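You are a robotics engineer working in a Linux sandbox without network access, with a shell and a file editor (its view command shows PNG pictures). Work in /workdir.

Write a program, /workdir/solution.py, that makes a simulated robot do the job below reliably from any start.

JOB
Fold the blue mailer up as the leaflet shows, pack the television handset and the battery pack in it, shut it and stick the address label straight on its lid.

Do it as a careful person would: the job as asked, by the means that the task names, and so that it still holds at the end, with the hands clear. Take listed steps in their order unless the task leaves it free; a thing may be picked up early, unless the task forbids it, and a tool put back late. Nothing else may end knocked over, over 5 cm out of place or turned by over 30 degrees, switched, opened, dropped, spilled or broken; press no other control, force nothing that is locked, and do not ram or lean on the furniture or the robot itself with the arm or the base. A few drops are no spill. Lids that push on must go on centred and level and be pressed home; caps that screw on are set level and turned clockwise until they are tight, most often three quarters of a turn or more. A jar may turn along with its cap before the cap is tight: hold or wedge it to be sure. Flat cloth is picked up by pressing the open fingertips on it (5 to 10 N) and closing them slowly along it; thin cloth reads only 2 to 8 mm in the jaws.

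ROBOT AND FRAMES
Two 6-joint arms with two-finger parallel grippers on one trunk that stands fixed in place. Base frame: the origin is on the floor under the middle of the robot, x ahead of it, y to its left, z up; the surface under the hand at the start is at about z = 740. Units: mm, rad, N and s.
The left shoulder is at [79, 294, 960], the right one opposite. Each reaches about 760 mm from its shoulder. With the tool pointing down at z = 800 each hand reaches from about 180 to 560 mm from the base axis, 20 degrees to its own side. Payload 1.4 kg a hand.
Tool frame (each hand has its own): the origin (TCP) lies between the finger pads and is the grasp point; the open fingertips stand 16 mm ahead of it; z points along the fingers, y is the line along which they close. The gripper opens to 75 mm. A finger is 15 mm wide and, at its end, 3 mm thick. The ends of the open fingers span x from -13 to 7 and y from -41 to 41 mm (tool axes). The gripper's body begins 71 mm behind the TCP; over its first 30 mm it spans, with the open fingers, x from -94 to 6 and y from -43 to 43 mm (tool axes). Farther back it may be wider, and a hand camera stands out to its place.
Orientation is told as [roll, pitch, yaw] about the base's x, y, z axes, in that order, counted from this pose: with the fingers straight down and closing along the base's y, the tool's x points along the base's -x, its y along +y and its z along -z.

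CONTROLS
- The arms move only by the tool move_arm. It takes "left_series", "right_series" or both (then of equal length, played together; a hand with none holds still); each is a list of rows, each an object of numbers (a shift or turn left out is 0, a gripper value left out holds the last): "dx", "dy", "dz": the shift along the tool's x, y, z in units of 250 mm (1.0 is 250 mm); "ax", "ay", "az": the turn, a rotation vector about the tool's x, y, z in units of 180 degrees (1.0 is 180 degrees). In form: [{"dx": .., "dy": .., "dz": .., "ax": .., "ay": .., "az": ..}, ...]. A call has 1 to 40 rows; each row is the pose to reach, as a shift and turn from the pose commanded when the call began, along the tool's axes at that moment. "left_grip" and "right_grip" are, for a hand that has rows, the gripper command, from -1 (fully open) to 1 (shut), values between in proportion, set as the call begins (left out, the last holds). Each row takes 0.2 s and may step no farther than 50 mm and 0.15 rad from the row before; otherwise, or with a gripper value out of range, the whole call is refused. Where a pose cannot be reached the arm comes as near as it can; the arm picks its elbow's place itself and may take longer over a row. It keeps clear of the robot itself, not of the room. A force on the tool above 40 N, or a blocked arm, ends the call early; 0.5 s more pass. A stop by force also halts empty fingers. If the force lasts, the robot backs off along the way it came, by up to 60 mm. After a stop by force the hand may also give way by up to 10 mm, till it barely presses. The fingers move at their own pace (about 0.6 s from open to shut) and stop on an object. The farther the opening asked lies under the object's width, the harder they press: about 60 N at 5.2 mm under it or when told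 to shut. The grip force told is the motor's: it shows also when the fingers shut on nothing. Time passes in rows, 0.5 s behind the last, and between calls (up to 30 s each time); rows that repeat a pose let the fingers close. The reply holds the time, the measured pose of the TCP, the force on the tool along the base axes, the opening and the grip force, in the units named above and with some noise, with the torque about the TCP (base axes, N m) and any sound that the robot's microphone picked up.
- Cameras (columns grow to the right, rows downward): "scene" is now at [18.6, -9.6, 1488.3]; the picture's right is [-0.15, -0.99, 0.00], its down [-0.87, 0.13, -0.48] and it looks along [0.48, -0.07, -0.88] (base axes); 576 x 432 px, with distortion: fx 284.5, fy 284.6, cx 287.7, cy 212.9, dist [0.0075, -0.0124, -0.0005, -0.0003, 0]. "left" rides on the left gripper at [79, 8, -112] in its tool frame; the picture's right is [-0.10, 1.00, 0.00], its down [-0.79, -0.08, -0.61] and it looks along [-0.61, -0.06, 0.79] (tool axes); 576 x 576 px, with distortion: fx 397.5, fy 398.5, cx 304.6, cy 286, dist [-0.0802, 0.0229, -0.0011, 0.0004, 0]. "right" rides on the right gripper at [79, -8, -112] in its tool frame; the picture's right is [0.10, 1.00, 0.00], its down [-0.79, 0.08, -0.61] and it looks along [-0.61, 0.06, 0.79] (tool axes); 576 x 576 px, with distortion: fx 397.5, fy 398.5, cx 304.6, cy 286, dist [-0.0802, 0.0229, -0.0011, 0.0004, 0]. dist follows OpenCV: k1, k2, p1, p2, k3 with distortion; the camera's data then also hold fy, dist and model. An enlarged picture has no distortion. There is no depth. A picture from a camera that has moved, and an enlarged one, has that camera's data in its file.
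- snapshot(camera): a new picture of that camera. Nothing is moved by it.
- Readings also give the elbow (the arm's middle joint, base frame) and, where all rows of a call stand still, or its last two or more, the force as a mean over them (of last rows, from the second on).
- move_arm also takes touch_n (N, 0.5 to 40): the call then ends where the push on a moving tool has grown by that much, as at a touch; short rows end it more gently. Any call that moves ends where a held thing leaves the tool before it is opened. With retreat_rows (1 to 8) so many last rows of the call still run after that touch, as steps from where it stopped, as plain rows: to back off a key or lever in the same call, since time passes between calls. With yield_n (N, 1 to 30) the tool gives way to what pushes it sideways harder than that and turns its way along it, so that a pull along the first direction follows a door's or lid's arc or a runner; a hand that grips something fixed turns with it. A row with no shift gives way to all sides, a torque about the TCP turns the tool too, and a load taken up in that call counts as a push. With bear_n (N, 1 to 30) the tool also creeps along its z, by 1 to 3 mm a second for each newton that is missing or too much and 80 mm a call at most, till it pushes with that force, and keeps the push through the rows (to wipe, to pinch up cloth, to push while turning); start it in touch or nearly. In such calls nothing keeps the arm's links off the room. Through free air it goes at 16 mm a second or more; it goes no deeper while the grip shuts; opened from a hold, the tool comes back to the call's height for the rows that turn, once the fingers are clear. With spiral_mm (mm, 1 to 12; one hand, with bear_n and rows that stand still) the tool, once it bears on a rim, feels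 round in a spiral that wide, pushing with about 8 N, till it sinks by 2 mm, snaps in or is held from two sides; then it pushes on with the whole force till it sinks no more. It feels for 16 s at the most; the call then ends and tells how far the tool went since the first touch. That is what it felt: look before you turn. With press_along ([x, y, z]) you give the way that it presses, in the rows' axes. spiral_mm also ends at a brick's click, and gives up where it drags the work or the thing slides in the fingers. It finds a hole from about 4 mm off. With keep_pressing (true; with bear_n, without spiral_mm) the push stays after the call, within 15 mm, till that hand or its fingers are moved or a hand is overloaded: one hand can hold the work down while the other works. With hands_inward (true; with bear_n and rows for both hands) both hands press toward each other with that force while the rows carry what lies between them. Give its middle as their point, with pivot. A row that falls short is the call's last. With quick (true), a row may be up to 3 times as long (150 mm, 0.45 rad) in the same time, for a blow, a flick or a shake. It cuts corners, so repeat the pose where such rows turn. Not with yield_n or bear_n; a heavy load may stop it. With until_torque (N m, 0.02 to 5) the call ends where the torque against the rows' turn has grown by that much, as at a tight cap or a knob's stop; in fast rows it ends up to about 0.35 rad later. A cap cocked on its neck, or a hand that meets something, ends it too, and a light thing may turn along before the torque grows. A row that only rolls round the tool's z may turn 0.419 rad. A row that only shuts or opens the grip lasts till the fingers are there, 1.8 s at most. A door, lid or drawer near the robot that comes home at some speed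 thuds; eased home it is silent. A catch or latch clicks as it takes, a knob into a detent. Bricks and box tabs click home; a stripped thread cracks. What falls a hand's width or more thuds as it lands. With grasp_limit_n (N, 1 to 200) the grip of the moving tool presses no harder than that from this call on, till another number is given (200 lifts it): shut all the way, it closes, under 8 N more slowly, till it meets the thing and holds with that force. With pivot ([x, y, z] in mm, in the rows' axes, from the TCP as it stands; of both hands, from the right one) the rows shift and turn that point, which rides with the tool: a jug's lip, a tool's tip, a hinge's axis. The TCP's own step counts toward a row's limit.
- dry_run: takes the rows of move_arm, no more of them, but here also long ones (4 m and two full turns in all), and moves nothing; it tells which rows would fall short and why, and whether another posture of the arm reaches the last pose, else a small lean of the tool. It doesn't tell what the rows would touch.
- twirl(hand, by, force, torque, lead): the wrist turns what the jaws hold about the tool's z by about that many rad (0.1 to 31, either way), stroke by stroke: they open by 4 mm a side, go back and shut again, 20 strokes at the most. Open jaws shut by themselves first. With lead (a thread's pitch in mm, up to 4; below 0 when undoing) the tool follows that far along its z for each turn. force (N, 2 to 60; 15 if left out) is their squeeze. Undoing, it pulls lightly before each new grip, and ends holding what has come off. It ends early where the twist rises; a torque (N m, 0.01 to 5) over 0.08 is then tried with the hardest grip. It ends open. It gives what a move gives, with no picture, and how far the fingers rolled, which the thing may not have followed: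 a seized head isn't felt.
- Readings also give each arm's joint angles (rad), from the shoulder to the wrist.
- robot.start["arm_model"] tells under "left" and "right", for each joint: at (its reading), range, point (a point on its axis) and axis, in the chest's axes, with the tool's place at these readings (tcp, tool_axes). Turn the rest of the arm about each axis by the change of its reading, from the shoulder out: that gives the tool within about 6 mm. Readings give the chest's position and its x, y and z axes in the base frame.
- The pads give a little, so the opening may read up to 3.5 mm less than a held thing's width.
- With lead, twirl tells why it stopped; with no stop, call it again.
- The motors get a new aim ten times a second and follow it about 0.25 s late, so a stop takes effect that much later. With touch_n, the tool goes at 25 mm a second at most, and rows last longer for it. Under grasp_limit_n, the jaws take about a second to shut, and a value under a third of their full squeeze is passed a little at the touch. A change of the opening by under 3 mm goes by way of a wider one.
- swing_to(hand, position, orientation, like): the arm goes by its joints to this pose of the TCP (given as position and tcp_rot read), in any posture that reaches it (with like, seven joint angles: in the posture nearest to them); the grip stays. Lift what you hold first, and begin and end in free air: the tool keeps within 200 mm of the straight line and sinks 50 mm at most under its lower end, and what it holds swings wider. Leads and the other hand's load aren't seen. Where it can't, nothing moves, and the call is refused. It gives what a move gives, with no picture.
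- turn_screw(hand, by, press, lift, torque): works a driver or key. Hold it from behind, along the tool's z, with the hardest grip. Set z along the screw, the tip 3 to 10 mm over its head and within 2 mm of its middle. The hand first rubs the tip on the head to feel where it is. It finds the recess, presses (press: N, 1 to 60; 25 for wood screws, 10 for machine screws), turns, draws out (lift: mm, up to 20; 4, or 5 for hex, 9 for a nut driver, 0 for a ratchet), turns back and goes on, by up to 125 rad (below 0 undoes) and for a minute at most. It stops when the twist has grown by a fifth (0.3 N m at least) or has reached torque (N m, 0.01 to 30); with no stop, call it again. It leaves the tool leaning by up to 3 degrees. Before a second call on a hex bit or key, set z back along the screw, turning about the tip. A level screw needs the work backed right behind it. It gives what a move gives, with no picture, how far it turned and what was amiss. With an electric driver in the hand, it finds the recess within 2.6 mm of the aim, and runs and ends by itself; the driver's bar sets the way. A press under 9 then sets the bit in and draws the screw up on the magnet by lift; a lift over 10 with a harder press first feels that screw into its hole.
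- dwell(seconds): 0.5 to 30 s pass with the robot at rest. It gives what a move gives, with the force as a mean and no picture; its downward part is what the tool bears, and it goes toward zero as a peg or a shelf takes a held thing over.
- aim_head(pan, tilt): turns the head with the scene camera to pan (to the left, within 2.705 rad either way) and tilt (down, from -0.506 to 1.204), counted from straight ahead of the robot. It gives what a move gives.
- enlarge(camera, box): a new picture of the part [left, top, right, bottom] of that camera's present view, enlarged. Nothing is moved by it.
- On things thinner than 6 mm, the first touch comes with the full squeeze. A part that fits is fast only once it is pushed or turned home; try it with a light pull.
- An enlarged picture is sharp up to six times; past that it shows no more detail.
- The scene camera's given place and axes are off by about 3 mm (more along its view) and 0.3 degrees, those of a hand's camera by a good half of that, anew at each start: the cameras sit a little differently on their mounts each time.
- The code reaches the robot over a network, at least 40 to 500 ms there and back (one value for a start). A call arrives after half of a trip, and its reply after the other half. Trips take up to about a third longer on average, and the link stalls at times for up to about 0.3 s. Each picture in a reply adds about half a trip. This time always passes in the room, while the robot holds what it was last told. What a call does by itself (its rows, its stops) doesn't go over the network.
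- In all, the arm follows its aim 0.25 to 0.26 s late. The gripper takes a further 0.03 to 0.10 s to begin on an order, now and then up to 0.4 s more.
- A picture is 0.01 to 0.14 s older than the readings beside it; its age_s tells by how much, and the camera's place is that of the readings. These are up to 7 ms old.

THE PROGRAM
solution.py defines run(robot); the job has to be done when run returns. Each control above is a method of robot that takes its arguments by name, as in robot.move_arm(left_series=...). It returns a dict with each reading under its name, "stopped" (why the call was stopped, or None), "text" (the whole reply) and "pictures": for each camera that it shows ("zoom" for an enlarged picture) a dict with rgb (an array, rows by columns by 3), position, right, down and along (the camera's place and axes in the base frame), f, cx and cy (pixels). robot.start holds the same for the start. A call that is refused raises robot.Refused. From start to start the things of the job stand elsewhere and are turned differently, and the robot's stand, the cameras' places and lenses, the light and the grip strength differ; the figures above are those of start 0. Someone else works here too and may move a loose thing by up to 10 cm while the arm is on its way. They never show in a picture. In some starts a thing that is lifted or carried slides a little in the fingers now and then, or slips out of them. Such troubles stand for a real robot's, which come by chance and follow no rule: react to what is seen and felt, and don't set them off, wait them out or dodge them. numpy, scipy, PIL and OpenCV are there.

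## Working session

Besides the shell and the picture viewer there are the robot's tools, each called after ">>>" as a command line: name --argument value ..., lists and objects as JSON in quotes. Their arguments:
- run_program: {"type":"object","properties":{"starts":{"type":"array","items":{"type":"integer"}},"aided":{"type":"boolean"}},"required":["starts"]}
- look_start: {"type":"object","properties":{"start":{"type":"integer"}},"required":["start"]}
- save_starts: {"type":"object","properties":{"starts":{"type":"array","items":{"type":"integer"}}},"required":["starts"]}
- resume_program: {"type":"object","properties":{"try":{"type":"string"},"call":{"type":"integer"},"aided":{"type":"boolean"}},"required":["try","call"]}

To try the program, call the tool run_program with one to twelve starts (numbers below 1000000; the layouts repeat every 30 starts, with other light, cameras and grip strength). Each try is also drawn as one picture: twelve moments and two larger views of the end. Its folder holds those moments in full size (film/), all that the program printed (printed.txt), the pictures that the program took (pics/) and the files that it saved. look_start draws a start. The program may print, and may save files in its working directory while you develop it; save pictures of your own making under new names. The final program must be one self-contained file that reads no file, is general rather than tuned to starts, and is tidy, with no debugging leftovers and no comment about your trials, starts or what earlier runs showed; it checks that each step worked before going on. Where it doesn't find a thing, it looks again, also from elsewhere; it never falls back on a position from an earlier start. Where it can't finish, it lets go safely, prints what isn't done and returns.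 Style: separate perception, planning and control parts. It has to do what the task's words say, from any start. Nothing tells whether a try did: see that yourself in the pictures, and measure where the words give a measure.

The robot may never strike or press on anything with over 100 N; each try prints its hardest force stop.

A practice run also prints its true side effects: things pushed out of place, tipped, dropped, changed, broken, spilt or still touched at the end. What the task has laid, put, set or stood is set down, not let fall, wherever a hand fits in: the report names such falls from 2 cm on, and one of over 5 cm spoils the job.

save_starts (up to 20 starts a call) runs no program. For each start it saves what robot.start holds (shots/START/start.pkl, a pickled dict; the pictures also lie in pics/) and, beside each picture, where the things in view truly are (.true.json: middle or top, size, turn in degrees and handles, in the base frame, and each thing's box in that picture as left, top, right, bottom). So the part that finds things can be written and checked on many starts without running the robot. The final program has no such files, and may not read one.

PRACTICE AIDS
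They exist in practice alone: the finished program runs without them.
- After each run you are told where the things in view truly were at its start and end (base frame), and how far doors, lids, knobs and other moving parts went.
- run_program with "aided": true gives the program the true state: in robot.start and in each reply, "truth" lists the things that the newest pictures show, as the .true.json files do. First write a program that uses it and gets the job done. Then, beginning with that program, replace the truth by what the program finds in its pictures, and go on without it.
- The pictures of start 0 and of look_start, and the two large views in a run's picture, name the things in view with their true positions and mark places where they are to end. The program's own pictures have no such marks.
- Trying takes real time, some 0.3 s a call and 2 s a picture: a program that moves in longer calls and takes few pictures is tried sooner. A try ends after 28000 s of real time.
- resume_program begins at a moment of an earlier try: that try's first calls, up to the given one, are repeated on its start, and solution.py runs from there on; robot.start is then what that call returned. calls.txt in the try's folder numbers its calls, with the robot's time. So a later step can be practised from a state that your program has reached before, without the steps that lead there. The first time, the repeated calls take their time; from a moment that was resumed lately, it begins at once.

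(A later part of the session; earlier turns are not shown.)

```bash
cd /workdir && cat src/c_planning.py
```

```text
# ======================================================================================
# Planning: where the fingers go to fold, pack and label
# ======================================================================================

TIP = vec(1, 0, 16)         # the end of the shut fingers in the tool's frame
OPEN = 75.0
SHOULDER = vec(79, 294)     # the left one
TABLE_FRICTION = 0.45
CREASE_GIVES = 15.0         # the angle from which a fresh crease keeps some of its fold
CREASE_MOMENT = 1.1         # N mm for each mm of a crease, once it gives
FRONT_EDGE = vec(-26, -114.5)
FLAT_PLACE = Place(300, 70, -90)    # where the flat blank is clear of the trunk and the leaflet
WORK_PLACE = Place(407, 70, -90)    # where the mailer is folded once its lid is off the table
WING_PLACES = {RIGHT: Place(400, 50, -92), LEFT: Place(400, -30, -88)}   # where a hand can turn a wing
LID_PLACES = {RIGHT: Place(400, 70, -122), LEFT: Place(400, -50, -58)}   # where it can straddle the lid
SHUT_PLACE = Place(390, 10, -92)
WING_FOLD = 110.0           # how far a wing is turned before it is pressed flat
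FLAP_FOLD = 116.0           # how far the tuck flap is creased
FLAT_GAP = 12.0             # the opening at which a wing is squeezed onto the lid
TUCK_GAP = 56.0             # the opening at which the fingers straddle the flap's crease
TABS = 2                    # of each side wall
WALL_STOP = 139.0           # how far a wall folds before its ears meet the card


@dataclass
class Way:
    """A pose of the tool, told by where its point `at` is, and the push it exerts there."""
    point: np.ndarray
    axes: np.ndarray
    force: np.ndarray = field(default_factory=lambda: np.zeros(3))
    at: np.ndarray = field(default_factory=TIP.copy)
    rows: int = 1

    @property
    def tcp(self):
        return self.point - self.axes @ self.at

    def moved(self, shift=0.0, force=(0, 0, 0), rows=1):
        return Way(self.point + shift, self.axes, vec(*force), self.at, rows)

    def toward(self, other, share):
        point = self.tcp + self.axes @ other.at
        return Way(point + (other.point - point) * share,
                   self.axes @ rotation(rotvec(self.axes.T @ other.axes) * share),
                   self.force + (other.force - self.force) * share, other.at)


def tool(camera, lean=0.0, toward=None):
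    """Tool axes with the camera on the given side and the fingers leaning `toward`."""
    camera = unit(camera)
    axes = np.column_stack([camera, np.cross(-UP, camera), -UP])
    return turn(unit(np.cross(-UP, camera if toward is None else toward)), lean) @ axes


def leading(axes, direction):
    """The point of the shut fingers' end that is foremost in a direction."""
    x, y, _ = direction @ axes
    return TIP + vec(7 * np.tanh(6 * x), 3 * np.tanh(6 * y), 0)


def crease_length(name):
    panel = PANELS[name]
    on_hinge = np.abs((panel.outline - panel.hinge) @ np.cross(panel.axis, UP)) < 0.5
    return np.ptp(panel.outline[on_hinge] @ panel.axis)


def lever_of(name, point):
    """How far a point (u, v) of a panel is from the panel's crease."""
    panel = PANELS[name]
    return abs((vec(*point, 0) - panel.hinge) @ np.cross(panel.axis, UP))


def rest_after(angle):
    """The angle to which a crease springs back after a brief fold."""
    return 0.55 * (angle - CREASE_GIVES)


def crease_moment(name, angle, rest):
    """What a crease pushes back with (N mm): a spring up to its farthest fold, then it gives."""
    farthest = CREASE_GIVES + max(rest / 0.55, rest)
    share = np.clip((angle - rest) / (farthest - rest), 0, 1)
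    return crease_length(name) * share * CREASE_MOMENT


@dataclass
class Mailer:
    place: Place
    angles: dict

    def way(self, point, axes, force=(0, 0, 0), at=TIP, rows=1):
        """A way given in the mailer's frame."""
        frame = self.place.axes
        return Way(self.place.world(point), frame @ axes, frame @ vec(*force), vec(*at), rows)

    def bent(self, changes):
        return Mailer(self.place, {**self.angles, **changes})

    def slope(self, name, edge):
        """How far a panel's free edge has risen from the table, as an angle."""
        rise = folded(self.angles, name, (*edge, 0))[2] / lever_of(name, edge)
        return np.degrees(np.arcsin(np.clip(rise, 0, 1)))

    def push(self, name, point, angle, axes, load=1.0, clear=0.0, at=None):
        """The fingers on the outside of a panel (`clear` mm off it), folding it to an angle."""
        frame, shift = panel_frames({**self.angles, name: angle})[name]
        flat = vec(*point, -clear)
        force = load * crease_moment(name, angle, self.angles[name]) / lever_of(name, point)
        normal = frame @ UP
        return self.way(frame @ flat + shift, axes, normal * force,
                        leading(axes, normal) if at is None else at)

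    def push_edge(self, name, edge, angle, axes, thrust, overlap=0.0, gap=0.0, load=1.0):
        """A finger's back on a panel's free edge, thrusting it toward its crease as it rises.

        The finger reaches `overlap` mm past the edge; once the panel leans away from the finger,
        it is the tip that pushes, on the panel's face.
        """
        frame = panel_frames({**self.angles, name: angle})[name][0]
        flat_inward = np.cross(PANELS[name].axis, UP)
        inward, normal = frame @ flat_inward, frame @ UP
        ahead = np.sign(flat_inward @ axes[:, 1])
        tip = leading(axes, flat_inward) + vec(0, ahead * gap / 2, 0)
        shaft = unit(vec(0, ahead * 0.19, -1))
        if normal @ axes @ shaft < 0:
            return self.push(name, edge + flat_inward[:2] * overlap, angle, axes, load, at=tip)
        way = self.push(name, edge, angle, axes, load, at=tip + shaft * overlap)
        thrust *= min(normal @ axes @ shaft * 2, 1)
        return way.moved(force=way.force + self.place.axes @ inward * thrust)


def heading(degrees):
    return vec(cos(degrees), sin(degrees), 0)


def between(first, last, step=14.0):
    """Even steps after the first value, up to the last."""
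    return np.linspace(first, last, int(np.ceil(abs(last - first) / step)) + 1)[1:]


def prying(mailer, name, edge, slope, axes):
    """A finger that raises a panel by its edge; an inner wall bends at three creases."""
    mailer, thrust = mailer.bent({name: 0.0}), np.interp(slope, (25, 54), (9.5, 3))
    if name[0] == "inner":
        outer = np.interp(slope, (20, 54), (0, 12))
        slope = (slope - outer) / 2
        mailer = mailer.bent({("outer", name[1]): outer, ("top", name[1]): slope})
    return mailer.push_edge(name, edge, slope, axes, thrust)


def holding(mailer, side):
    """A hand that holds the base down, leaning in over its own side wall."""
    u, lean = (38, 30) if mailer.angles["outer", side] > 60 else (45, 33)
    return mailer.way((u * side, 0, CARD), tool(side * U, lean, -side * U), -15 * UP)


def resisting(holder, way):
    """A holding hand that takes up its share of the other hand's push."""
    return holder.moved(force=holder.force - 0.6 * way.force * (1, 1, 0))


def on_wing(mailer, wall, lid=0.0, load=1.0):
    """The right fingers shut on the right wing, holding the back wall and the lid at two angles."""
    wing = np.interp(wall, (0, 70), (48, 20))
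    frame, shift = panel_frames({"back": wall, "lid": lid, ("wing", RIGHT): wing})["wing", RIGHT]
    axes = frame @ turn(UP, 8) @ tool(-V, 90, -U)
    tip = frame @ vec(109, 176, CARD / 2) + shift
    moment = crease_moment("back", wall, mailer.angles["back"]) + 1
    moment += np.interp(wall, (WALL_STOP - 10, WALL_STOP + 7), (0, 200))
    force = (moment + crease_moment("lid", -lid, -mailer.angles["lid"])) / 61
    line = folded({"back": wall}, "back", (tip[0], 54 + moment / force, CARD / 2))
    return mailer.way(line, axes, force * load * turn(U, wall) @ UP, TIP + (line - tip) @ axes)


def tipping(mailer, angle):
    """The right fingers on the lid, tipping the blank back about its back crease."""
    point = folded(mailer.angles, "lid", (35, 165, CARD))
    return mailer.way(V * 54 + turn(U, -angle) @ (point - V * 54), tool(U, 30, V))


def at_front_wall(angle):
    """The axes of the left hand at the front wall: it leans outward, and over as the wall folds."""
    share = np.interp(angle, (55, 110), (0, 1))
    return turn(U, 29 + 10 * share) @ turn(V, -22) @ tool(heading(184 - 18 * share))


def behind_front_wall(mailer, angle, load=1.0):
    """The left fingers behind the front wall as it folds."""
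    thrust, overlap = load * np.interp(angle, (45, 70), (5, 0)), np.interp(angle, (40, 80), (15, 20))
    return mailer.push_edge("front", FRONT_EDGE, angle, at_front_wall(angle), thrust, overlap, load=load)


def behind_ear(mailer, side, angle, load=1.0, clear=0.0):
    """The fingers under the lid's wing, pushing a back ear forward; its wall gives a little."""
    ear = ("back ear", side)
    wall = np.interp(angle - mailer.angles[ear], (0, 20), (mailer.angles["back"], 93))
    return mailer.bent({"back": wall}).push(ear, (side * 133, 76), angle, tool(-V, 58, -side * U), load, clear)


def on_ear(mailer, wall, side, angle):
    """The fingers shut on an ear from above, holding it at an angle and its wall near upright."""
    back, lean, upright = (1, 32, 88) if wall == "back" else (-1, 0, 85)
    stand = np.interp(angle, (20, 100), (mailer.angles[wall], upright))
    frame, shift = panel_frames({wall: stand, (wall + " ear", side): angle})[wall + " ear", side]
    camera, ahead = side * back * U, -back * V
    axes = turn(UP, -side * back * lean) @ np.column_stack([camera, np.cross(ahead, camera), ahead])
    return mailer.way(frame @ vec(side * (127 - 2 * back), back * 83, CARD / 2) + shift, frame @ axes)


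def at_side_wall(side, forward=4.0, inward=4.0):
    return turn(V, inward * side) @ tool(-V, forward, V)


# Strokes that roll a side wall: the opening, and for each way the inner fingertip's u and w,
# the hand's lean and the push's u and w.
WEDGE = (0, ((196, 54, 18, -3, 0), (188, 40, 38, -2.5, 0), (175, 21, 43, -2.5, 0), (161, 12, 43, -3, 0)))
LIFT = (0, ((150, 28, 40, -1.5, 1.5), (132, 44, 37, -2, 1), (108, 54, 37, -2.5, 0), (103, 72, 42, -2, 1),
            (94, 84, 50, -2, 0.5), (80, 82, 62, -2.5, -1), (70, 72, 70, -2.5, -2)))
STRADDLE = (62, ((134, 76, 40, 0, 0), (92, 78, 40, -1, 0), (56, 78, 38, -2.5, 0)))
TUCK = ((56, ((50, 66, 25, -2.5, -2),)), (50, ((52, 53, 10, -1.5, -3),)),
        (45, ((55, 40, 3, 0, -2),)), (34, ((66, 28, 0, 0, -2),)), (20, ((80, 25, 0, 0, -2),)))


def rolling(mailer, side, stroke):
    gap, ways = stroke
    return [mailer.way((side * u, 0, w), at_side_wall(side, np.interp(u, (111, 186), (13, 4)), lean),
                       (side * out, 0, up), TIP + vec(0, side * (gap / 2 + 1), 0), 3)
            for u, w, lean, out, up in ways]


def ironing(mailer, side, inward, press, rows=3, lean=71.0):
    """The back of the lower finger on the ridge of a raised side wall."""
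    return mailer.way((94 * side, 0, 64), at_side_wall(side, 10, lean), (-inward * side, 0, -press),
                      TIP + vec(0, -7.2 * side, -24), rows)


def pinching(mailer, side, height, push, rows=5):
    """The fingers on both faces of a rolled side wall, pushing down."""
    return mailer.way((95 * side, -4, height), at_side_wall(side, 13, 0), -push * UP, rows=rows)


# How a thing is packed: its widths across the axes that may be gripped, the fingers' pitch, the
# camera's heading in the mailer's frame, the v at which it is lowered and laid down, and its roll.
PACKING = {HANDSET: ({0: HANDSET.width}, 0, 180, 8, 25, 8),
           BATTERY: ({90: BATTERY.length}, 12, 270, -27, -20, 0)}
WIDTHS = {HANDSET: {0: HANDSET.width}, BATTERY: {0: BATTERY.width, 90: BATTERY.length}}
Grasp = namedtuple("Grasp", "camera pitch width")


def grasps(place, across, pitches):
    """Grasps of a lying thing, given its widths across some of its axes, least leaning first."""
    options = [Grasp((place.yaw + axis + half) % 360, pitch, width) for pitch in pitches
               for axis, width in across.items() for half in (0, 180)]
    return sorted(options, key=lambda g: 2 * abs(g.pitch) + 0.3 * abs(g.camera - 170) + g.width)


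def on_thing(point, grasp, height=0.0):
    """The fingers astride a thing whose underside is at a point or some way above it."""
    side = heading(grasp.camera)
    axes = tool(side, grasp.pitch, -side)
    lowest = 7 if grasp.pitch >= 0 else -9
    return Way(point + (lowest - 1) * side + (3 + height) * UP, axes, at=TIP + lowest * U)


def carrying(points, grasp, camera):
    """Ways through points, with the camera going round by the robot's side to a new heading."""
    lengths = np.cumsum(np.linalg.norm(np.diff(points, axis=0)[:, :2], axis=1)) + 1
    lengths = np.r_[0, lengths] / lengths[-1]
    shares = np.unique(np.r_[lengths, 0.35, 0.7])
    return [on_thing(vec(*(np.interp(share, lengths, axis) for axis in np.transpose(points))),
                     grasp._replace(camera=grasp.camera + (camera - grasp.camera) * share))
            for share in shares]


def on_side_wall(mailer, side, height=40.0):
    """The fingers on both faces of a locked side wall, clear of the lid."""
    return mailer.way((95 * side, -8, height), at_side_wall(side, 32, 0))


def on_flap(mailer, angle, load=1.0):
    """The right fingers shut on the tuck flap from its side; the lid goes back as it folds."""
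    rest = mailer.angles["lid"]
    lid = rest + load * np.interp(angle, (30, FLAP_FOLD), (0, 1)) * (27 - mailer.angles["back"] - rest)
    frame, shift = panel_frames({**mailer.angles, "lid": lid, "flap": angle})["flap"]
    return mailer.way(frame @ vec(54, 238, CARD / 2) + shift, frame @ at_lid_edge(RIGHT, 32))


def at_lid_edge(side, skew):
    """Tool axes, in the flat blank's frame, of fingers that come at the lid from one side."""
    return turn(UP, skew * side) @ tool(-V, 90, -side * U)


def on_raised_wing(mailer, side, angle):
    """The fingers shut on a wing of the raised lid."""
    frame, shift = panel_frames({**mailer.angles, ("wing", side): angle})["wing", side]
    return mailer.way(frame @ vec(112 * side, 176, CARD / 2) + shift, frame @ at_lid_edge(side, 6))


def astride_lid(mailer, side, ahead, height, gap, push=0.0):
    """One finger behind the lid and the other over its inside, `ahead` mm past a wing's crease."""
    frame, shift = panel_frames(mailer.angles)["lid"]
    return mailer.way(frame @ vec((87 - ahead) * side, 165, height) + shift, frame @ at_lid_edge(side, 16),
                      -side * U * push, TIP + vec(0, side * gap / 2, 0), 2)


def on_lid(mailer, slope, point, load=1.0, clear=0.0):
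    """The left fingers on the outside of the lid, which they bring over to a slope."""
    wall = np.interp(load * (slope - mailer.angles["back"] - mailer.angles["lid"]), (0, 20),
                     (mailer.angles["back"], 91))
    axes = tool(-V, np.interp(slope, (60, 150), (70, 45)), U)
    return mailer.bent({"back": wall}).push("lid", point, slope - wall, axes, load, clear)


def on_wall_top(mailer, side, v):
    """A finger laid across a side wall's top, where it holds the tray down clear of the lid."""
    axes = turn(UP, -20 * side) @ tool(-V, 68, -side * U)
    return mailer.way((98 * side, v, 63), axes, -16 * UP, TIP + vec(0, -4.4 * side, -7.5))


def astride_flap(mailer, slope, angle, lever, load=1.0, press=0.0):
    """The right hand's front fingertip on the tuck flap and its other fingertip on the lid."""
    angles = {"back": 90, "lid": slope - 90, "flap": angle}
    frames = panel_frames(angles)
    front, corner = folded(angles, "flap", (22, 220 + lever, 0)), folded(angles, "lid", (22, 220, 0))
    along = -frames["lid"][0] @ V
    foot = corner + along * ((front - corner) @ along)
    back = foot + along * np.sqrt(TUCK_GAP ** 2 - np.sum((front - foot) ** 2))
    across = unit(front - back)
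    force = frames["lid"][0] @ UP * press
    if load:
        force += frames["flap"][0] @ UP * load * crease_moment("flap", angle, mailer.angles["flap"]) / lever
    return mailer.way((front + back) / 2, np.column_stack([U, across, np.cross(U, across)]), force)


LabelGrasp = namedtuple("LabelGrasp", "camera pitch skew")
LABEL_SPOT = vec(22, 0, 61)         # the label's middle on the shut lid, as the leaflet shows it
LABEL_FREE = 67.0                   # how much of the label stands out of the fingers


def label_grasps():
    """Grasps of the label's free end, each with a place for the box; the easiest come first."""
    places = (SHUT_PLACE, Place(395, -15, -75), Place(395, -25, -58), Place(395, -30, -42))
    options = [(LabelGrasp(camera, pitch, skew), place) for camera in SIDES for pitch in (42, 50, 58)
               for skew in (0, 18, -18, 34, -34) for place in places]
    return sorted(options, key=lambda o: o[0].pitch + 0.3 * abs(o[0].skew) + 0.15 * (o[1].yaw + 92))


def at_label(grasp, pitch):
    """Tool axes of fingers that slope down along the label, one above it and one below."""
    return tool(grasp.camera * U, 90 - pitch, V) @ turn(V, grasp.skew)


def on_label(label, grasp):
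    """Ways to the label's free end: before it, astride it, lifting it, and shut on it."""
    frame, axes = Mailer(replace(label, yaw=label.yaw + 90), {}), at_label(grasp, grasp.pitch)
    along = vec(0, cos(grasp.pitch), -sin(grasp.pitch))
    astride, bend = vec(0, -28, LABEL.top), vec(0, -15, LABEL.top)
    return [frame.way(point, axes) for point in (astride - 45 * along, astride, astride + 7 * UP, bend - 10 * along)]


def laying_label(mailer, grasp, slope):
    """The fingers with the label, whose far end stays on the lid as its slope lessens."""
    chord = LABEL_FREE - 1.5 * (1 - slope / 46)
    return mailer.way(LABEL_SPOT + vec(0, LABEL.length / 2 - chord * cos(slope), 3 + chord * sin(slope)),
                      at_label(grasp, 42))


def route(start, goal, hindrance, low, cell):
    """Places through which the flat blank slides to a goal over the least hindrance."""
    radius, yaws = int(310 / cell), goal.yaw + np.arange(0, 360, 10.0)
    padded = np.pad(hindrance.astype(np.float32), radius)
    x, y = (low[i] + cell * np.arange(hindrance.shape[i]) for i in range(2))
    rows, columns = (x > 245) & (x < 485), (y > -205) & (y < 155)
    toll = 1 + np.array([cv2.matchTemplate(padded, cv2.dilate(
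        blank_mask(yaw, cell, radius), np.ones((3, 3))).astype(np.float32), cv2.TM_CCORR
    )[rows][:, columns] for yaw in yaws]).clip(0)
    nodes = np.stack(np.meshgrid(yaws, x[rows], y[columns], indexing="ij"), -1).reshape(-1, 3)
    index = np.arange(toll.size).reshape(toll.shape)
    graph = sparse.csr_matrix((toll.size, toll.size))
    for step in list(np.ndindex(3, 3, 3))[:13]:
        step = np.array(step) - 1
        a, b = (grid[:, 1:-1, 1:-1].ravel() for grid in (index, np.roll(index, step, (0, 1, 2))))
        cost = np.linalg.norm(step * (2.5, 1, 1)) * (toll.ravel()[a] + toll.ravel()[b])
        graph += sparse.csr_matrix((cost, (a, b)), graph.shape)
    inner = index[:, 1:-1, 1:-1].ravel()
    first, last = (inner[(np.abs(wrap(nodes[inner, 0] - p.yaw))
                          + np.abs(nodes[inner, 1:] - (p.x, p.y)).sum(1)).argmin()]
                   for p in (start, goal))
    toward, path = dijkstra(graph, False, last, True)[1], [first]
    while path[-1] != last:
        path.append(toward[path[-1]])
    places = [start] + [Place(*nodes[i, [1, 2, 0]]) for i in path[2:-1:2]] + [goal]
    turns = np.unwrap([place.yaw for place in places], period=360)
    return [replace(place, yaw=yaw) for place, yaw in zip(places, turns)]


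def dragging(side, spot):
    """The axes of a hand that presses on a spot, leaning so that friction does not wedge it down."""
    reach = np.linalg.norm(spot[:2] - SHOULDER * (1, -side))
    lean = np.interp(reach, (400, 600), (-14, 22)) + np.interp(spot[0], (205, 245), (-10, 0))
    return turn(V, -lean) @ tool(-side * V, 14, side * V)


def drag_points(path):
    """Two points of the blank that stay side by side and within reach along a path."""
    middle = Place(max(p.x for p in path), path[0].y, (path[0].yaw + path[-1].yaw) / 2)
    nearer = np.clip(middle.x - 420, 0, 35)
    inside = cv2.erode(blank_mask(0, 1.0, 300), np.ones((27, 27)))
    points = {}
    for side in SIDES:
        trials = [middle.axes.T @ vec(-nearer, -y * side, CARD) for y in range(135, 60, -5)]
        points[side] = next((p for p in trials if inside[int(p[0]) + 300, int(p[1]) + 300]),
                            trials[-1])
    return points


def viewing(point, target):
    """A way at a point from which the hand's camera has the target in view."""
    away = (point - target) * (1, 1, 0) - vec(90, 0, 0)
    pitch = np.degrees(np.arctan2(np.linalg.norm(away), point[2] - target[2] + 128))
    return Way(point, tool(away, np.clip(pitch - 38, 0, 25), -unit(away)))


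def first_stations(place):
    """Pairs of poses from which both hands see the blank, wherever it lies."""
    return [{side: viewing(vec(x, -y * side, TABLE + height), place.world(V * 60))
             for side in SIDES} for x, y, height in ((390, 230, 130), (300, 130, 120), (250, 240, 190))]


def working_stations(place):
    """Pairs of poses like those of the folding, from which the hands see the blank."""
    mailer = Mailer(replace(WORK_PLACE, x=place.x + 65), {})

    def poses(side):
        out = side * U
        return [mailer.way((150 * side, 0, 110), tool(out - 0.2 * V, 10, -out)),
                mailer.way((130 * side, -20, 120), tool(-0.8 * out - 0.6 * V, 35)),
                mailer.way((100 * side, -60, 110), tool(-V, 40, -out)),
                mailer.way((110 * side, -90, 120), tool(0.5 * out - V, 20, V - 0.5 * out))]
    return [dict(zip(SIDES, pair)) for pair in zip(*map(poses, SIDES))]


def watching(place, side):
    """A pose beside the mailer from which the hand's camera sees all of it."""
    frame = Place(np.clip(place.x, 345, 430), np.clip(place.y, -60, 90), -90)
    return Mailer(frame, {}).way((230 * side, -40, 130), tool(-V, 50, -side * U))


def in_the_way(thing, place):
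    """Whether a thing lies where the blank and the hands will need the table."""
    return any(x < 610 and y < 335 for x, y, _ in place.world(corners(thing)))


def free_spot(thing, others, reachable):
    """Where a thing is laid aside: within easy reach, and clear of the other things."""
    def room(spot):
        gaps = [np.abs(place.world(corners(other) * share)[:, :2] - spot) - corners(thing)[0, :2]
                for other, place in others.items() for share in (0, 0.5, 1)]
        return reachable(vec(*spot, TABLE)), min([45] + [gap.max(1).min() for gap in gaps])

    spots = [vec(x, y) for y in (378, 440) for x in (335, 385, 435, 475)]
    return max(spots if thing is HANDSET else spots[3::-1] + spots[4:], key=room)
```

```bash
cd /workdir && cat src/f_walls.py src/g_pack.py
```

```text
    # ---- sliding the blank ----

    def slide(self, path, points):
        """Press both hands on the card and take it through the places of a path."""
        tracks = {}
        for side, point in points.items():
            spots = [place.world(point) for place in path]
            drags = [10 * TABLE_FRICTION * step / max(np.linalg.norm(step), 15)
                     for step in np.diff(spots, axis=0)]
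            tracks[side] = [Way(spot, dragging(side, spot), drag - 10 * UP)
                            for spot, drag in zip(spots, [np.zeros(3)] + drags)]
        self.reach({side: track[0].moved(UP * 14) for side, track in tracks.items()},
                   dict.fromkeys(SIDES, 0))
        self.bear({side: track[0] for side, track in tracks.items()}, 10)
        self.go({side: [replace(track[0], force=track[1].force)] + track[1:] for side, track in tracks.items()},
                step=15)
        for _ in range(4):
            lags = {side: (track[-1].point - self.hands[side].point()) * (1, 1, 0)
                    for side, track in tracks.items()}
            span = unit(tracks[RIGHT][-1].point - tracks[LEFT][-1].point)
            stretch = (lags[RIGHT] - lags[LEFT]) @ span * span / 2
            lags = {side: lag - side * stretch for side, lag in lags.items()}
            if max(map(np.linalg.norm, lags.values())) < 5:
                break
            self.go({side: [self.hands[side].way.moved(lag, self.hands[side].way.force, 2)]
                     for side, lag in lags.items()})
        self.lift_off(SIDES)

    def square_up(self, goal):
        """Slide and turn the flat blank to the place where it is folded."""
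        for _ in range(14):
            self.find_blank()
            place = self.mailer.place
            if place.distance(goal) < 12 and abs(wrap(place.yaw - goal.yaw)) < 4:
                return
            path = route(place, goal, *hindrances(self.eyes.scene()))
            beyond = [abs(p.yaw - place.yaw) > 52 for p in path] + [True]
            path = path[:beyond.index(True)]
            self.slide(path, drag_points(path))
        raise Setback("the blank does not follow the hands")

    # ---- the back wall ----

    def open_wing(self):
        holder = self.mailer.way((-70, 170, CARD), tool(-V, 22, unit(V + U)))
        self.pry(RIGHT, ("wing", RIGHT), (138.5, 177), turn(V, -4) @ tool(-V, 6, V), holder, 54)
        self.go({RIGHT: [self.hands[RIGHT].way.moved(self.mailer.place.axes @ vec(34, 0, -15))]}, step=12)
        self.mailer.angles["wing", RIGHT] = rest_after(54)
        self.lift_off(SIDES)

    def grip_wing(self, holder):
        """Hold the base down with the left hand and take the right wing in the other."""
        mailer, gap = self.mailer, 42
        grip = on_wing(mailer, mailer.angles["back"], mailer.angles["lid"], 0)
        if mailer.angles["back"] < 15:
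            lower = TIP - vec(0, gap / 2 + 3, 0)
            ways = [replace(grip, point=mailer.place.world(point), at=lower)
                    for point in ((160, 155, 45), (156, 178, 12), (152, 178, 3), (118, 178, 3))]
        else:
            ways = [grip.moved(-back * grip.axes @ UP) for back in (48, 0)]
        self.reach({LEFT: holder.moved(UP * 14), RIGHT: ways[0]}, {RIGHT: gap, LEFT: 0})
        self.bear({LEFT: holder}, 15)
        self.go({RIGHT: ways[1:]}, step=10)
        self.go({RIGHT: [grip.moved(rows=5)]}, {RIGHT: 0})

    def release_wing(self, wall, lid):
        """Let the creases spring back to about the given angles, and draw the fingers off."""
        free = on_wing(self.mailer, wall, lid, 0)
        self.go({RIGHT: [free]}, step=15)
        self.go({}, {RIGHT: 30})
        self.go({RIGHT: [free.moved(-50 * free.axes @ UP)]})
        self.lift_off(SIDES)

    def raise_lid(self):
        """Fold the back wall far enough for the lid to stay off the table."""
        mailer = self.mailer
        self.grip_wing(mailer.way((15, -22, CARD), tool(-U, 14, heading(30))))
        self.go({RIGHT: [on_wing(mailer, wall, min(80 - wall, 0))
                        for wall in between(mailer.angles["back"], 96)]}, step=15)
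        self.body.wait(3)
        self.go({RIGHT: [on_wing(mailer, 75, 0, 0.5)]}, step=15)
        self.release_wing(49, -2)

    def fold_back_wall(self):
        """Take the wall over by the lid's wing; the lid stays upright and so bends back."""
        mailer = self.mailer
        rest, lid = mailer.angles["back"], mailer.angles["lid"]
        self.grip_wing(mailer.way((15, -32, CARD), tool(-U, 22, heading(50))))
        self.go({LEFT: [self.hands[LEFT].way.moved(force=mailer.place.axes @ V * 3 - UP * 16)],
                 RIGHT: [on_wing(mailer, wall, np.interp(wall, (80, WALL_STOP), (lid, -62)))
                        for wall in between(rest, WALL_STOP + 7)]}, step=15)
        self.crease(RIGHT)
        self.go({RIGHT: [on_wing(mailer, 112, -48, 0.4)]}, step=15)
        self.release_wing(86, -33)

    def shift_to(self, goal):
        """Slide the blank, whose side walls still lie flat, a short way."""
        place = self.mailer.place
        goal = replace(goal, yaw=place.yaw + wrap(goal.yaw - place.yaw))
        self.slide([place, goal], {side: vec(128 * side, -12, CARD) for side in SIDES})
        self.mailer.place = goal

    # ---- the front wall and the ears ----

    def prop_front_wall(self):
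        """Tip the blank up by its lid and let its front edge down on the left fingers."""
        mailer = self.mailer
        prop = mailer.way((FRONT_EDGE[0] + 9, FRONT_EDGE[1] + 10, 2), at_front_wall(0))
        self.reach({RIGHT: tipping(mailer, -10), LEFT: prop.moved(mailer.place.axes @ vec(0, -26, 12))},
                   dict.fromkeys(SIDES, 0))
        self.go({RIGHT: [tipping(mailer, angle) for angle in between(-10, 25, 4)]})
        DEV.get("hook", lambda *_: 0)("tipped")  # DEV
        self.go({LEFT: [prop.moved(UP * 5, rows=5), prop.moved(force=-3 * UP, rows=4)]})
        self.go({RIGHT: [tipping(mailer, angle) for angle in between(25, -8, 5)]})
        DEV.get("hook", lambda *_: 0)("let down")  # DEV
        mailer.place = replace(mailer.place, x=mailer.place.x + 4)

    def fold_front_wall(self):
        mailer, ahead = self.mailer, self.mailer.place.axes @ V
        first = max(mailer.angles["front"], 16)
        flat = mailer.angles["front"] < 12
        if flat:
            self.prop_front_wall()
        else:
            self.reach({LEFT: behind_front_wall(mailer, first, 0).moved(-14 * ahead)}, {LEFT: 0})
        holder = mailer.way((10, 8, CARD), tool(heading(-14), 27, -U), -18 * UP)
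        self.reach({RIGHT: holder.moved(UP * 30)}, {RIGHT: 0})
        left = self.hands[LEFT].way
        self.go({RIGHT: [holder.moved(UP * 14), holder.moved(UP * 4, -UP * 2, 5), replace(holder, rows=8)],
                 LEFT: [left, left, left.moved(force=flat * (4 * ahead - 3 * UP))]})
        DEV.get("hook", lambda *_: 0)("propped")  # DEV
        ways = [behind_front_wall(mailer, angle) for angle in (first, *between(first, WALL_STOP, 6))]
        ways[0].rows = 6
        self.go({LEFT: ways, RIGHT: [resisting(holder, way) for way in ways]}, step=15)
        DEV.get("hook", lambda *_: 0)("over")  # DEV
        self.crease(LEFT)
        self.go({LEFT: [behind_front_wall(mailer, *way) for way in ((112, 0.4), (80, 0), (60, 0))]},
                step=15)
        self.lift_off(SIDES, 70)

    def hold_for_ears(self, side):
        """Hold the far side wall down, and make the other hand ready for the ears of its side."""
        mailer = self.mailer
        holder = mailer.way((-140 * side, -12, CARD), tool(-side * U - 0.4 * V, 22, side * U))
        self.reach({-side: holder.moved(UP * 14), side: watching(mailer.place, side)}, dict.fromkeys(SIDES, 0))
        self.bear({-side: holder}, 14)

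    def nudge_back_ear(self, side):
        """Push a back ear out from under the wing."""
        mailer = self.mailer
        rest, outward = mailer.angles["back ear", side], mailer.place.axes @ U * side
        start = behind_ear(mailer, side, rest, 0, 13)
        self.hold_for_ears(side)
        self.reach({side: start.moved(40 * outward)})
        self.go({side: [start] + [behind_ear(mailer, side, a) for a in between(rest, 92)]}, step=12)
        self.go({side: [self.hands[side].way.moved(force=self.hands[side].way.force, rows=4),
                        behind_ear(mailer, side, 60, 0), behind_ear(mailer, side, 40, 0).moved(35 * outward)]})
        self.lift_off(SIDES, 70)

    def fold_ears(self, side, walls):
        self.hold_for_ears(side)
        for wall in walls:
            self.twist_ear(side, wall)
        self.lift_off([-side], 70)

    def twist_ear(self, side, wall):
        """Take an ear in the fingers and turn it far enough for it to rest square to its wall."""
        mailer, rest = self.mailer, self.mailer.angles[wall + " ear", side]
        first = max(rest, 14)
        grip = on_ear(mailer, wall, side, first)
        astride = replace(grip, point=on_ear(mailer, wall, side, rest).point)
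        self.reach({side: astride.moved(-48 * astride.axes @ UP)}, {side: 34})
        self.go({side: [astride]}, step=15)
        self.go({side: [grip.moved(rows=5)]}, {side: 0}, grasp_limit_n=25)
        self.go({side: [on_ear(mailer, wall, side, angle) for angle in between(first, 150)]})
        self.body.wait(10)
        self.go({side: [on_ear(mailer, wall, side, angle) for angle in between(150, 90)]})
        self.go({}, {side: 18}, grasp_limit_n=200)
        self.lift_off([side], 55)

    # ---- the side walls ----

    def raise_side_wall(self, side):
        """Pry a side wall up, push it upright and crease its top."""
        mailer, holder = self.mailer, holding(self.mailer, -side)
        inner, edge, upright = ("inner", side), vec(side * 224.5, 0), at_side_wall(side, 4, -4)
        u, _, w = np.abs(folded(mailer.angles, inner, (*edge, 0)))
        if w < 13:
            self.pry(side, inner, edge, upright, holder, 54)
        else:
            first = rolling(mailer, side, WEDGE)[0].moved()
            if u > 185:
                first = mailer.way((side * (u + 12), 0, np.clip(w - 12, 4, 50)), upright)
            self.reach({side: first, -side: holder.moved(UP * 14)}, dict.fromkeys(SIDES, 0))
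            self.bear({-side: holder})
        self.push_side_wall(side, rolling(mailer, side, WEDGE), holder)
        if u > 185 and self.hands[side].push() @ mailer.place.axes @ U * side > -0.8:
            raise Setback("a side wall slipped off the finger")
        self.push_side_wall(side, rolling(mailer, side, LIFT), holder)
        self.iron_ridge(side, holder)

    def push_side_wall(self, side, ways, holder, gap=0):
        DEV["chunk"] = DEV.get("roll chunk", 40)  # DEV
        self.body.insist({side: ways, -side: [resisting(holder, way) for way in ways]}, {side: gap}, step=10)

    def iron_ridge(self, side, holder):
        """Press the narrow strip at the top of a raised side wall flat."""
        mailer = self.mailer
        for ways in (((3.5, 4),), ((4.5, 12), (5.5, 22, 6), (5.5, 22, 16))):
            self.push_side_wall(side, [ironing(mailer, side, *way) for way in ways], holder)
        eased = ironing(mailer, side, 2, 2, 5)
        self.go({side: [eased, eased.moved(mailer.place.axes @ vec(75 * side, 0, 22))], -side: [holder]}, step=20)
        self.lift_off([-side], 80)

    def press_side_wall(self, side):
        """Press on the ridge of a side wall whose tabs stand in their slots, till they click."""
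        mailer, holder = self.mailer, holding(self.mailer, -side)
        self.reach({side: ironing(mailer, side, 0, 0, 1, 76).moved(14 * UP), -side: holder.moved(UP * 14)},
                   dict.fromkeys(SIDES, 0))
        self.bear({-side: holder})
        for ways in (((0, 0), (0.5, 4, 4)), ((1, 14, 6),), ((2, 22, 8),)):
            if self.body.clicks < TABS:
                self.push_side_wall(side, [ironing(mailer, side, *way, lean=76) for way in ways], holder)
        self.lift_off(SIDES, 40)

    def lock_side_wall(self, side):
        """Tuck a creased side wall's inner panel in and stroke it down till its tabs click."""
        mailer, holder = self.mailer, holding(self.mailer, -side)
        first = rolling(mailer, side, STRADDLE)[0].moved(mailer.place.axes @ vec(16 * side, 0, 14))
        self.reach({side: first, -side: holder.moved(UP * 14)}, {side: STRADDLE[0], -side: 0})
        self.bear({-side: holder})
        for stroke in (STRADDLE, *TUCK):
            self.push_side_wall(side, rolling(mailer, side, stroke), holder, stroke[0])
        self.lock_tabs(side)
        self.lift_off([side], 100)
        self.lift_off([-side], 80)

    def lock_tabs(self, side):
        """Pinch the wall and stroke it downward till both of its tabs have clicked."""
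        mailer, move = self.mailer, self.body.insist
        for grip in (11, 15, 21):
            move({side: [pinching(mailer, side, 28, 2, 3)]}, {side: 11.5})
            move({side: [pinching(mailer, side, 26, 5, 6)]}, {side: 0}, grasp_limit_n=grip)
            rolled = self.hands[side].gap > 2.5 * CARD
            if rolled:
                move({side: [pinching(mailer, side, height, grip - 1) for height in (22, 16, 12)]})
                move({side: [pinching(mailer, side, 14, 0, 3)]})
            move({}, {side: 18}, grasp_limit_n=200)
            if self.body.clicks >= TABS or not rolled:
                break

    # ---- packing ----

    def choose_grasp(self, place, across, pitches):
        hand = self.hands[LEFT]
        return next((grasp for grasp in grasps(place, across, pitches)
                     if hand.slack(on_thing(place.origin, grasp)) > 6), None)

    def take(self, thing, place, across, pitches):
        """Go down to a thing, looking on the way, and grip it; tell its place and the grasp."""
        heights = [115, 42]
        for _ in range(6):
            grasp = self.choose_grasp(place, across, pitches)
            if grasp is None:
                raise Setback(f"the {thing.name} is out of reach")
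            way = on_thing(place.origin, grasp)
            if not heights:
                break
            self.go({LEFT: [self.overhead(LEFT, way, heights[0])]}, {LEFT: OPEN}, step=45, free=True)
            seen = self.locate_closely(thing, place)
            if seen is None:
                raise Setback(f"the {thing.name} is no longer where it was")
            heights = heights[1:] if seen.distance(place) < 30 else [115, 42]
            place = seen
        else:
            raise Setback(f"the {thing.name} does not lie still")
        self.go({LEFT: [way.moved(UP * 24), way.moved(rows=3)]}, {LEFT: min(grasp.width + 24, OPEN)})
        self.go({LEFT: [way.moved(rows=5)]}, {LEFT: 0}, grasp_limit_n=40)
        if abs(self.hands[LEFT].gap + 1.5 - grasp.width) > 4.5:
            self.let_go(OPEN)
            raise Setback(f"the fingers missed the {thing.name}")
        self.carried = thing, grasp
        return place, grasp

    def let_go(self, gap):
        way, self.carried = self.hands[LEFT].way, None
        self.go({LEFT: [way.moved(rows=3)]}, {LEFT: min(gap, OPEN)}, grasp_limit_n=200)
        self.go({LEFT: [way.moved(-85 * way.axes @ UP)]})

    def stow(self, thing, place):
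        """Lay a thing aside, within easy reach and out of the mailer's way."""
        place, grasp = self.take(thing, place, WIDTHS[thing], (0, 14, -14, 28, -26, 42, 54))
        self.lay_aside(place.world(UP * 42))

    def lay_aside(self, start):
        thing, grasp = self.carried
        others = {other: place for other, place in self.things.items()
                  if other not in self.packed | {thing, LABEL}}
        spot = free_spot(thing, others,
                         lambda point: self.hands[LEFT].slack(on_thing(point, grasp._replace(camera=180))) > 3)
        ways = carrying([start, vec(*spot, TABLE + 42)], grasp, 180)
        down = ways[-1].moved(-UP * 42)
        self.go({LEFT: ways + [down.moved(UP * 6), down.moved(force=-3 * UP, rows=3)]}, step=35)
        self.let_go(grasp.width + 14)
        self.things[thing] = Place(*spot, 180 + 90 * (grasp.width == thing.length))

    def pack(self, thing, place):
        """The handset goes along the back wall and the battery pack in front of it."""
        mailer = self.mailer
        across, pitch, camera, first, last, roll = PACKING[thing]
        place, grasp = self.take(thing, place, across, (pitch,))
        points = [place.world(UP * 25), mailer.place.world((-150, first, 78)),
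                  mailer.place.world((0, first, 78))]
        if mailer.place.local(place.origin)[1] > 30:
            points.insert(1, mailer.place.world((-230, 0, 45)))
        ways = carrying(points, grasp, (mailer.place.yaw + camera) % 360)
        lean = turn(mailer.place.axes @ U, roll)
        above = replace(ways[-1], axes=lean @ ways[-1].axes)
        floor = UP * (CARD + thing.width / 2 * sin(roll) - 78)
        ahead = mailer.place.axes @ V * (last - first)
        self.go({LEFT: ways + [above.moved(rows=3)]}, step=35)
        self.go({LEFT: [above.moved(floor + UP * 5), above.moved(floor + UP * 4 + ahead, rows=3),
                        above.moved(floor + ahead, -3 * UP, 3)]}, step=15)
        self.let_go(grasp.width + 9)

    # ---- the lid ----

    def grip_tray(self, side):
        mailer = self.mailer
        self.reach({side: on_side_wall(mailer, side, 80)}, {side: 44})
        self.go({side: [on_side_wall(mailer, side)]}, step=15)
        self.go({side: [on_side_wall(mailer, side).moved(rows=5)]}, {side: 0}, grasp_limit_n=40)
        if not 4 < self.hands[side].gap < 12:
            raise Setback("the fingers missed the tray's wall")
        self.holder = side

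    def slide_tray(self, goal):
        place, side = self.mailer.place, self.holder
        start = vec(place.x, place.y, place.yaw)
        change = vec(goal.x - place.x, goal.y - place.y, wrap(goal.yaw - place.yaw))
        self.go({side: [on_side_wall(Mailer(Place(*start + change * share), {}), side).moved(force=-2 * UP)
                        for share in (0, 0.25, 0.5, 0.75, 1)]}, step=20)
        self.mailer.place = goal
        DEV["place"] = goal  # DEV

    def release_tray(self):
        side, self.holder = self.holder, None
        self.go({side: [self.hands[side].way.moved(rows=3)]}, {side: 26}, grasp_limit_n=200)
        self.lift_off([side], 55)

    def bring_tray(self, goal, holder=None):
        """Slide the tray to a place, by a given hand that goes on holding it or else by either."""
        def ease(side):
            return (side in self.locked, min(self.hands[side].slack(on_side_wall(Mailer(place, {}), side, 80))
                                             for place in (self.mailer.place, goal)))

        if holder is not None and self.holder != holder and (self.holder or ease(holder)[1] < 6):
            return self.bring_tray(SHUT_PLACE)
        if self.holder is None:
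            self.grip_tray(holder or max(SIDES, key=ease))
        self.slide_tray(goal)
        if holder is None:
            self.release_tray()

    def fold_flap(self):
        mailer, rest = self.mailer, self.mailer.angles["flap"]
        grip = on_flap(mailer, rest, 0)
        self.go({RIGHT: [grip.moved(-70 * grip.axes @ UP)]}, {RIGHT: 36}, step=45, free=True)
        self.go({RIGHT: [grip]}, step=15)
        self.go({RIGHT: [grip.moved(rows=5)]}, {RIGHT: 0}, grasp_limit_n=25)
        self.go({RIGHT: [on_flap(mailer, angle) for angle in between(rest, FLAP_FOLD)]})
        self.body.wait(10)
        self.go({RIGHT: [on_flap(mailer, 90, 0.7), on_flap(mailer, 66, 0)]})
        self.go({}, {RIGHT: 18}, grasp_limit_n=200)
        free = self.hands[RIGHT].way
        self.go({RIGHT: [free.moved(-70 * free.axes @ UP)]}, free=True)

    def fold_wing(self, side):
        """Take a wing in the fingers and turn it past upright."""
        mailer, rest = self.mailer, self.mailer.angles["wing", side]
        grip = on_raised_wing(mailer, side, max(rest, 28))
        astride = grip.moved((on_raised_wing(mailer, side, rest).point - grip.point) * 1.5)
        self.go({side: [astride.moved(-55 * grip.axes @ UP)]}, {side: 46}, step=45, free=True)
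        self.go({side: [astride]}, step=15)
        self.go({side: [grip.moved(rows=5)]}, {side: 0}, grasp_limit_n=25)
        self.go({side: [on_raised_wing(mailer, side, angle) for angle in between(max(rest, 28), WING_FOLD)]})
        self.body.wait(4)
        self.go({side: [on_raised_wing(mailer, side, angle) for angle in between(WING_FOLD, 58)]})
        self.go({}, {side: 18}, grasp_limit_n=200)
        free = self.hands[side].way
        self.go({side: [free.moved(-70 * free.axes @ UP)]}, free=True)

    def flatten_wing(self, side):
        """Push a wing over with one finger, and squeeze it onto the lid with both."""
        mailer, name, holder = self.mailer, ("wing", side), self.hands[-side].way
        lever, rest = 33, mailer.angles[name]
        ways = [astride_lid(mailer, side, -lever * cos(angle), lever * sin(angle), 54,
                            0.6 * crease_moment(name, angle, rest) / lever)
                for angle in (rest, *between(rest, 100))]
        before = ways[0].moved(mailer.place.axes @ U * side * 22)
        outside = before.moved(-55 * before.axes @ UP)
        self.go({side: [outside]}, {side: 54}, step=45, free=True)
        self.go({side: [before] + ways, -side: [holder] + [resisting(holder, way) for way in ways]}, step=15)
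        ways = [astride_lid(mailer, side, ahead, 33, 38, push) for ahead, push in ((14, 2), (32, 1.3))]
        self.body.insist({side: ways, -side: [resisting(holder, way) for way in ways]}, {side: 38}, step=15)
        self.body.insist({side: [astride_lid(mailer, side, 28, 1, 0).moved(rows=12)], -side: [holder]},
                         {side: FLAT_GAP})
        self.body.insist({side: [astride_lid(mailer, side, 10, 36, 50), before, outside]}, {side: 54})

    def hold_tray(self, side, v):
        holder = on_wall_top(self.mailer, side, v)
        self.reach({side: holder.moved(UP * 14)}, {side: 0})
        self.bear({side: holder})
        return holder

    def crease_lid(self):
        """Bring the lid down with its wings inside and its flap outside, so that it stays low."""
        mailer, spot = self.mailer, (-18, 188)
        slope = mailer.angles["back"] + mailer.angles["lid"]
        start = on_lid(mailer, slope, spot, 0, 30)
        self.go({LEFT: [start.moved(mailer.place.axes @ U * -80)]}, {LEFT: 0}, step=45, free=True)
        self.hold_tray(RIGHT, 2)
        self.go({LEFT: [start] + [on_lid(mailer, a, spot) for a in between(slope, 171)]}, step=15)
        DEV.get("hook", lambda *_: 0)("over")  # DEV
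        self.body.wait(12)
        clear = on_lid(mailer, 118, spot, 0, 6)
        self.go({LEFT: [on_lid(mailer, 150, spot, 0.4), on_lid(mailer, 130, spot, 0), clear,
                        clear.moved(-70 * clear.axes @ UP)]}, step=20)
        self.lift_off([RIGHT], 15)

    def tuck_flap(self):
        """One hand guides the flap in behind the front wall, the other holds and then presses."""
        mailer, rest = self.mailer, self.mailer.angles["flap"]
        first = astride_flap(mailer, 140, rest, 36, 0).moved(mailer.place.axes @ vec(0, 8, 18))
        self.go({RIGHT: [first.moved(mailer.place.axes @ vec(70, 0, 30)), first.moved(UP * 28)]},
                {RIGHT: TUCK_GAP}, step=45, free=True)
        holder = self.hold_tray(LEFT, -12)
        ways = [first] + [astride_flap(mailer, 140, angle, np.interp(angle, (60, 100), (36, 43)), 0.8, 0.5)
                          for angle in (rest, *between(rest, 110, 10))]
        self.go({RIGHT: ways, LEFT: [resisting(holder, way) for way in ways]}, step=8)
        DEV.get("hook", lambda *_: 0)("pushed")  # DEV
        self.go({RIGHT: [astride_flap(mailer, *way) for way in
                         ((147, 112, 42, 0.8, 1), (154, 110, 37, 0.7, 1.5), (160, 103, 28, 0.4, 2))]}, step=4)
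        DEV.get("hook", lambda *_: 0)("tucked")  # DEV
        self.go({RIGHT: [astride_flap(mailer, *way) for way in ((166, 92, 18, 0, 3), (172, 85, 7, 0, 4))]}, step=4)
        self.lift_off([LEFT], 45)
        self.go({RIGHT: [astride_flap(mailer, 180, 80, 0, 0, 12).moved(force=-12 * UP, rows=8)]})
        DEV.get("hook", lambda *_: 0)("shut")  # DEV
        self.body.wait(10)
        self.lift_off([RIGHT])
```

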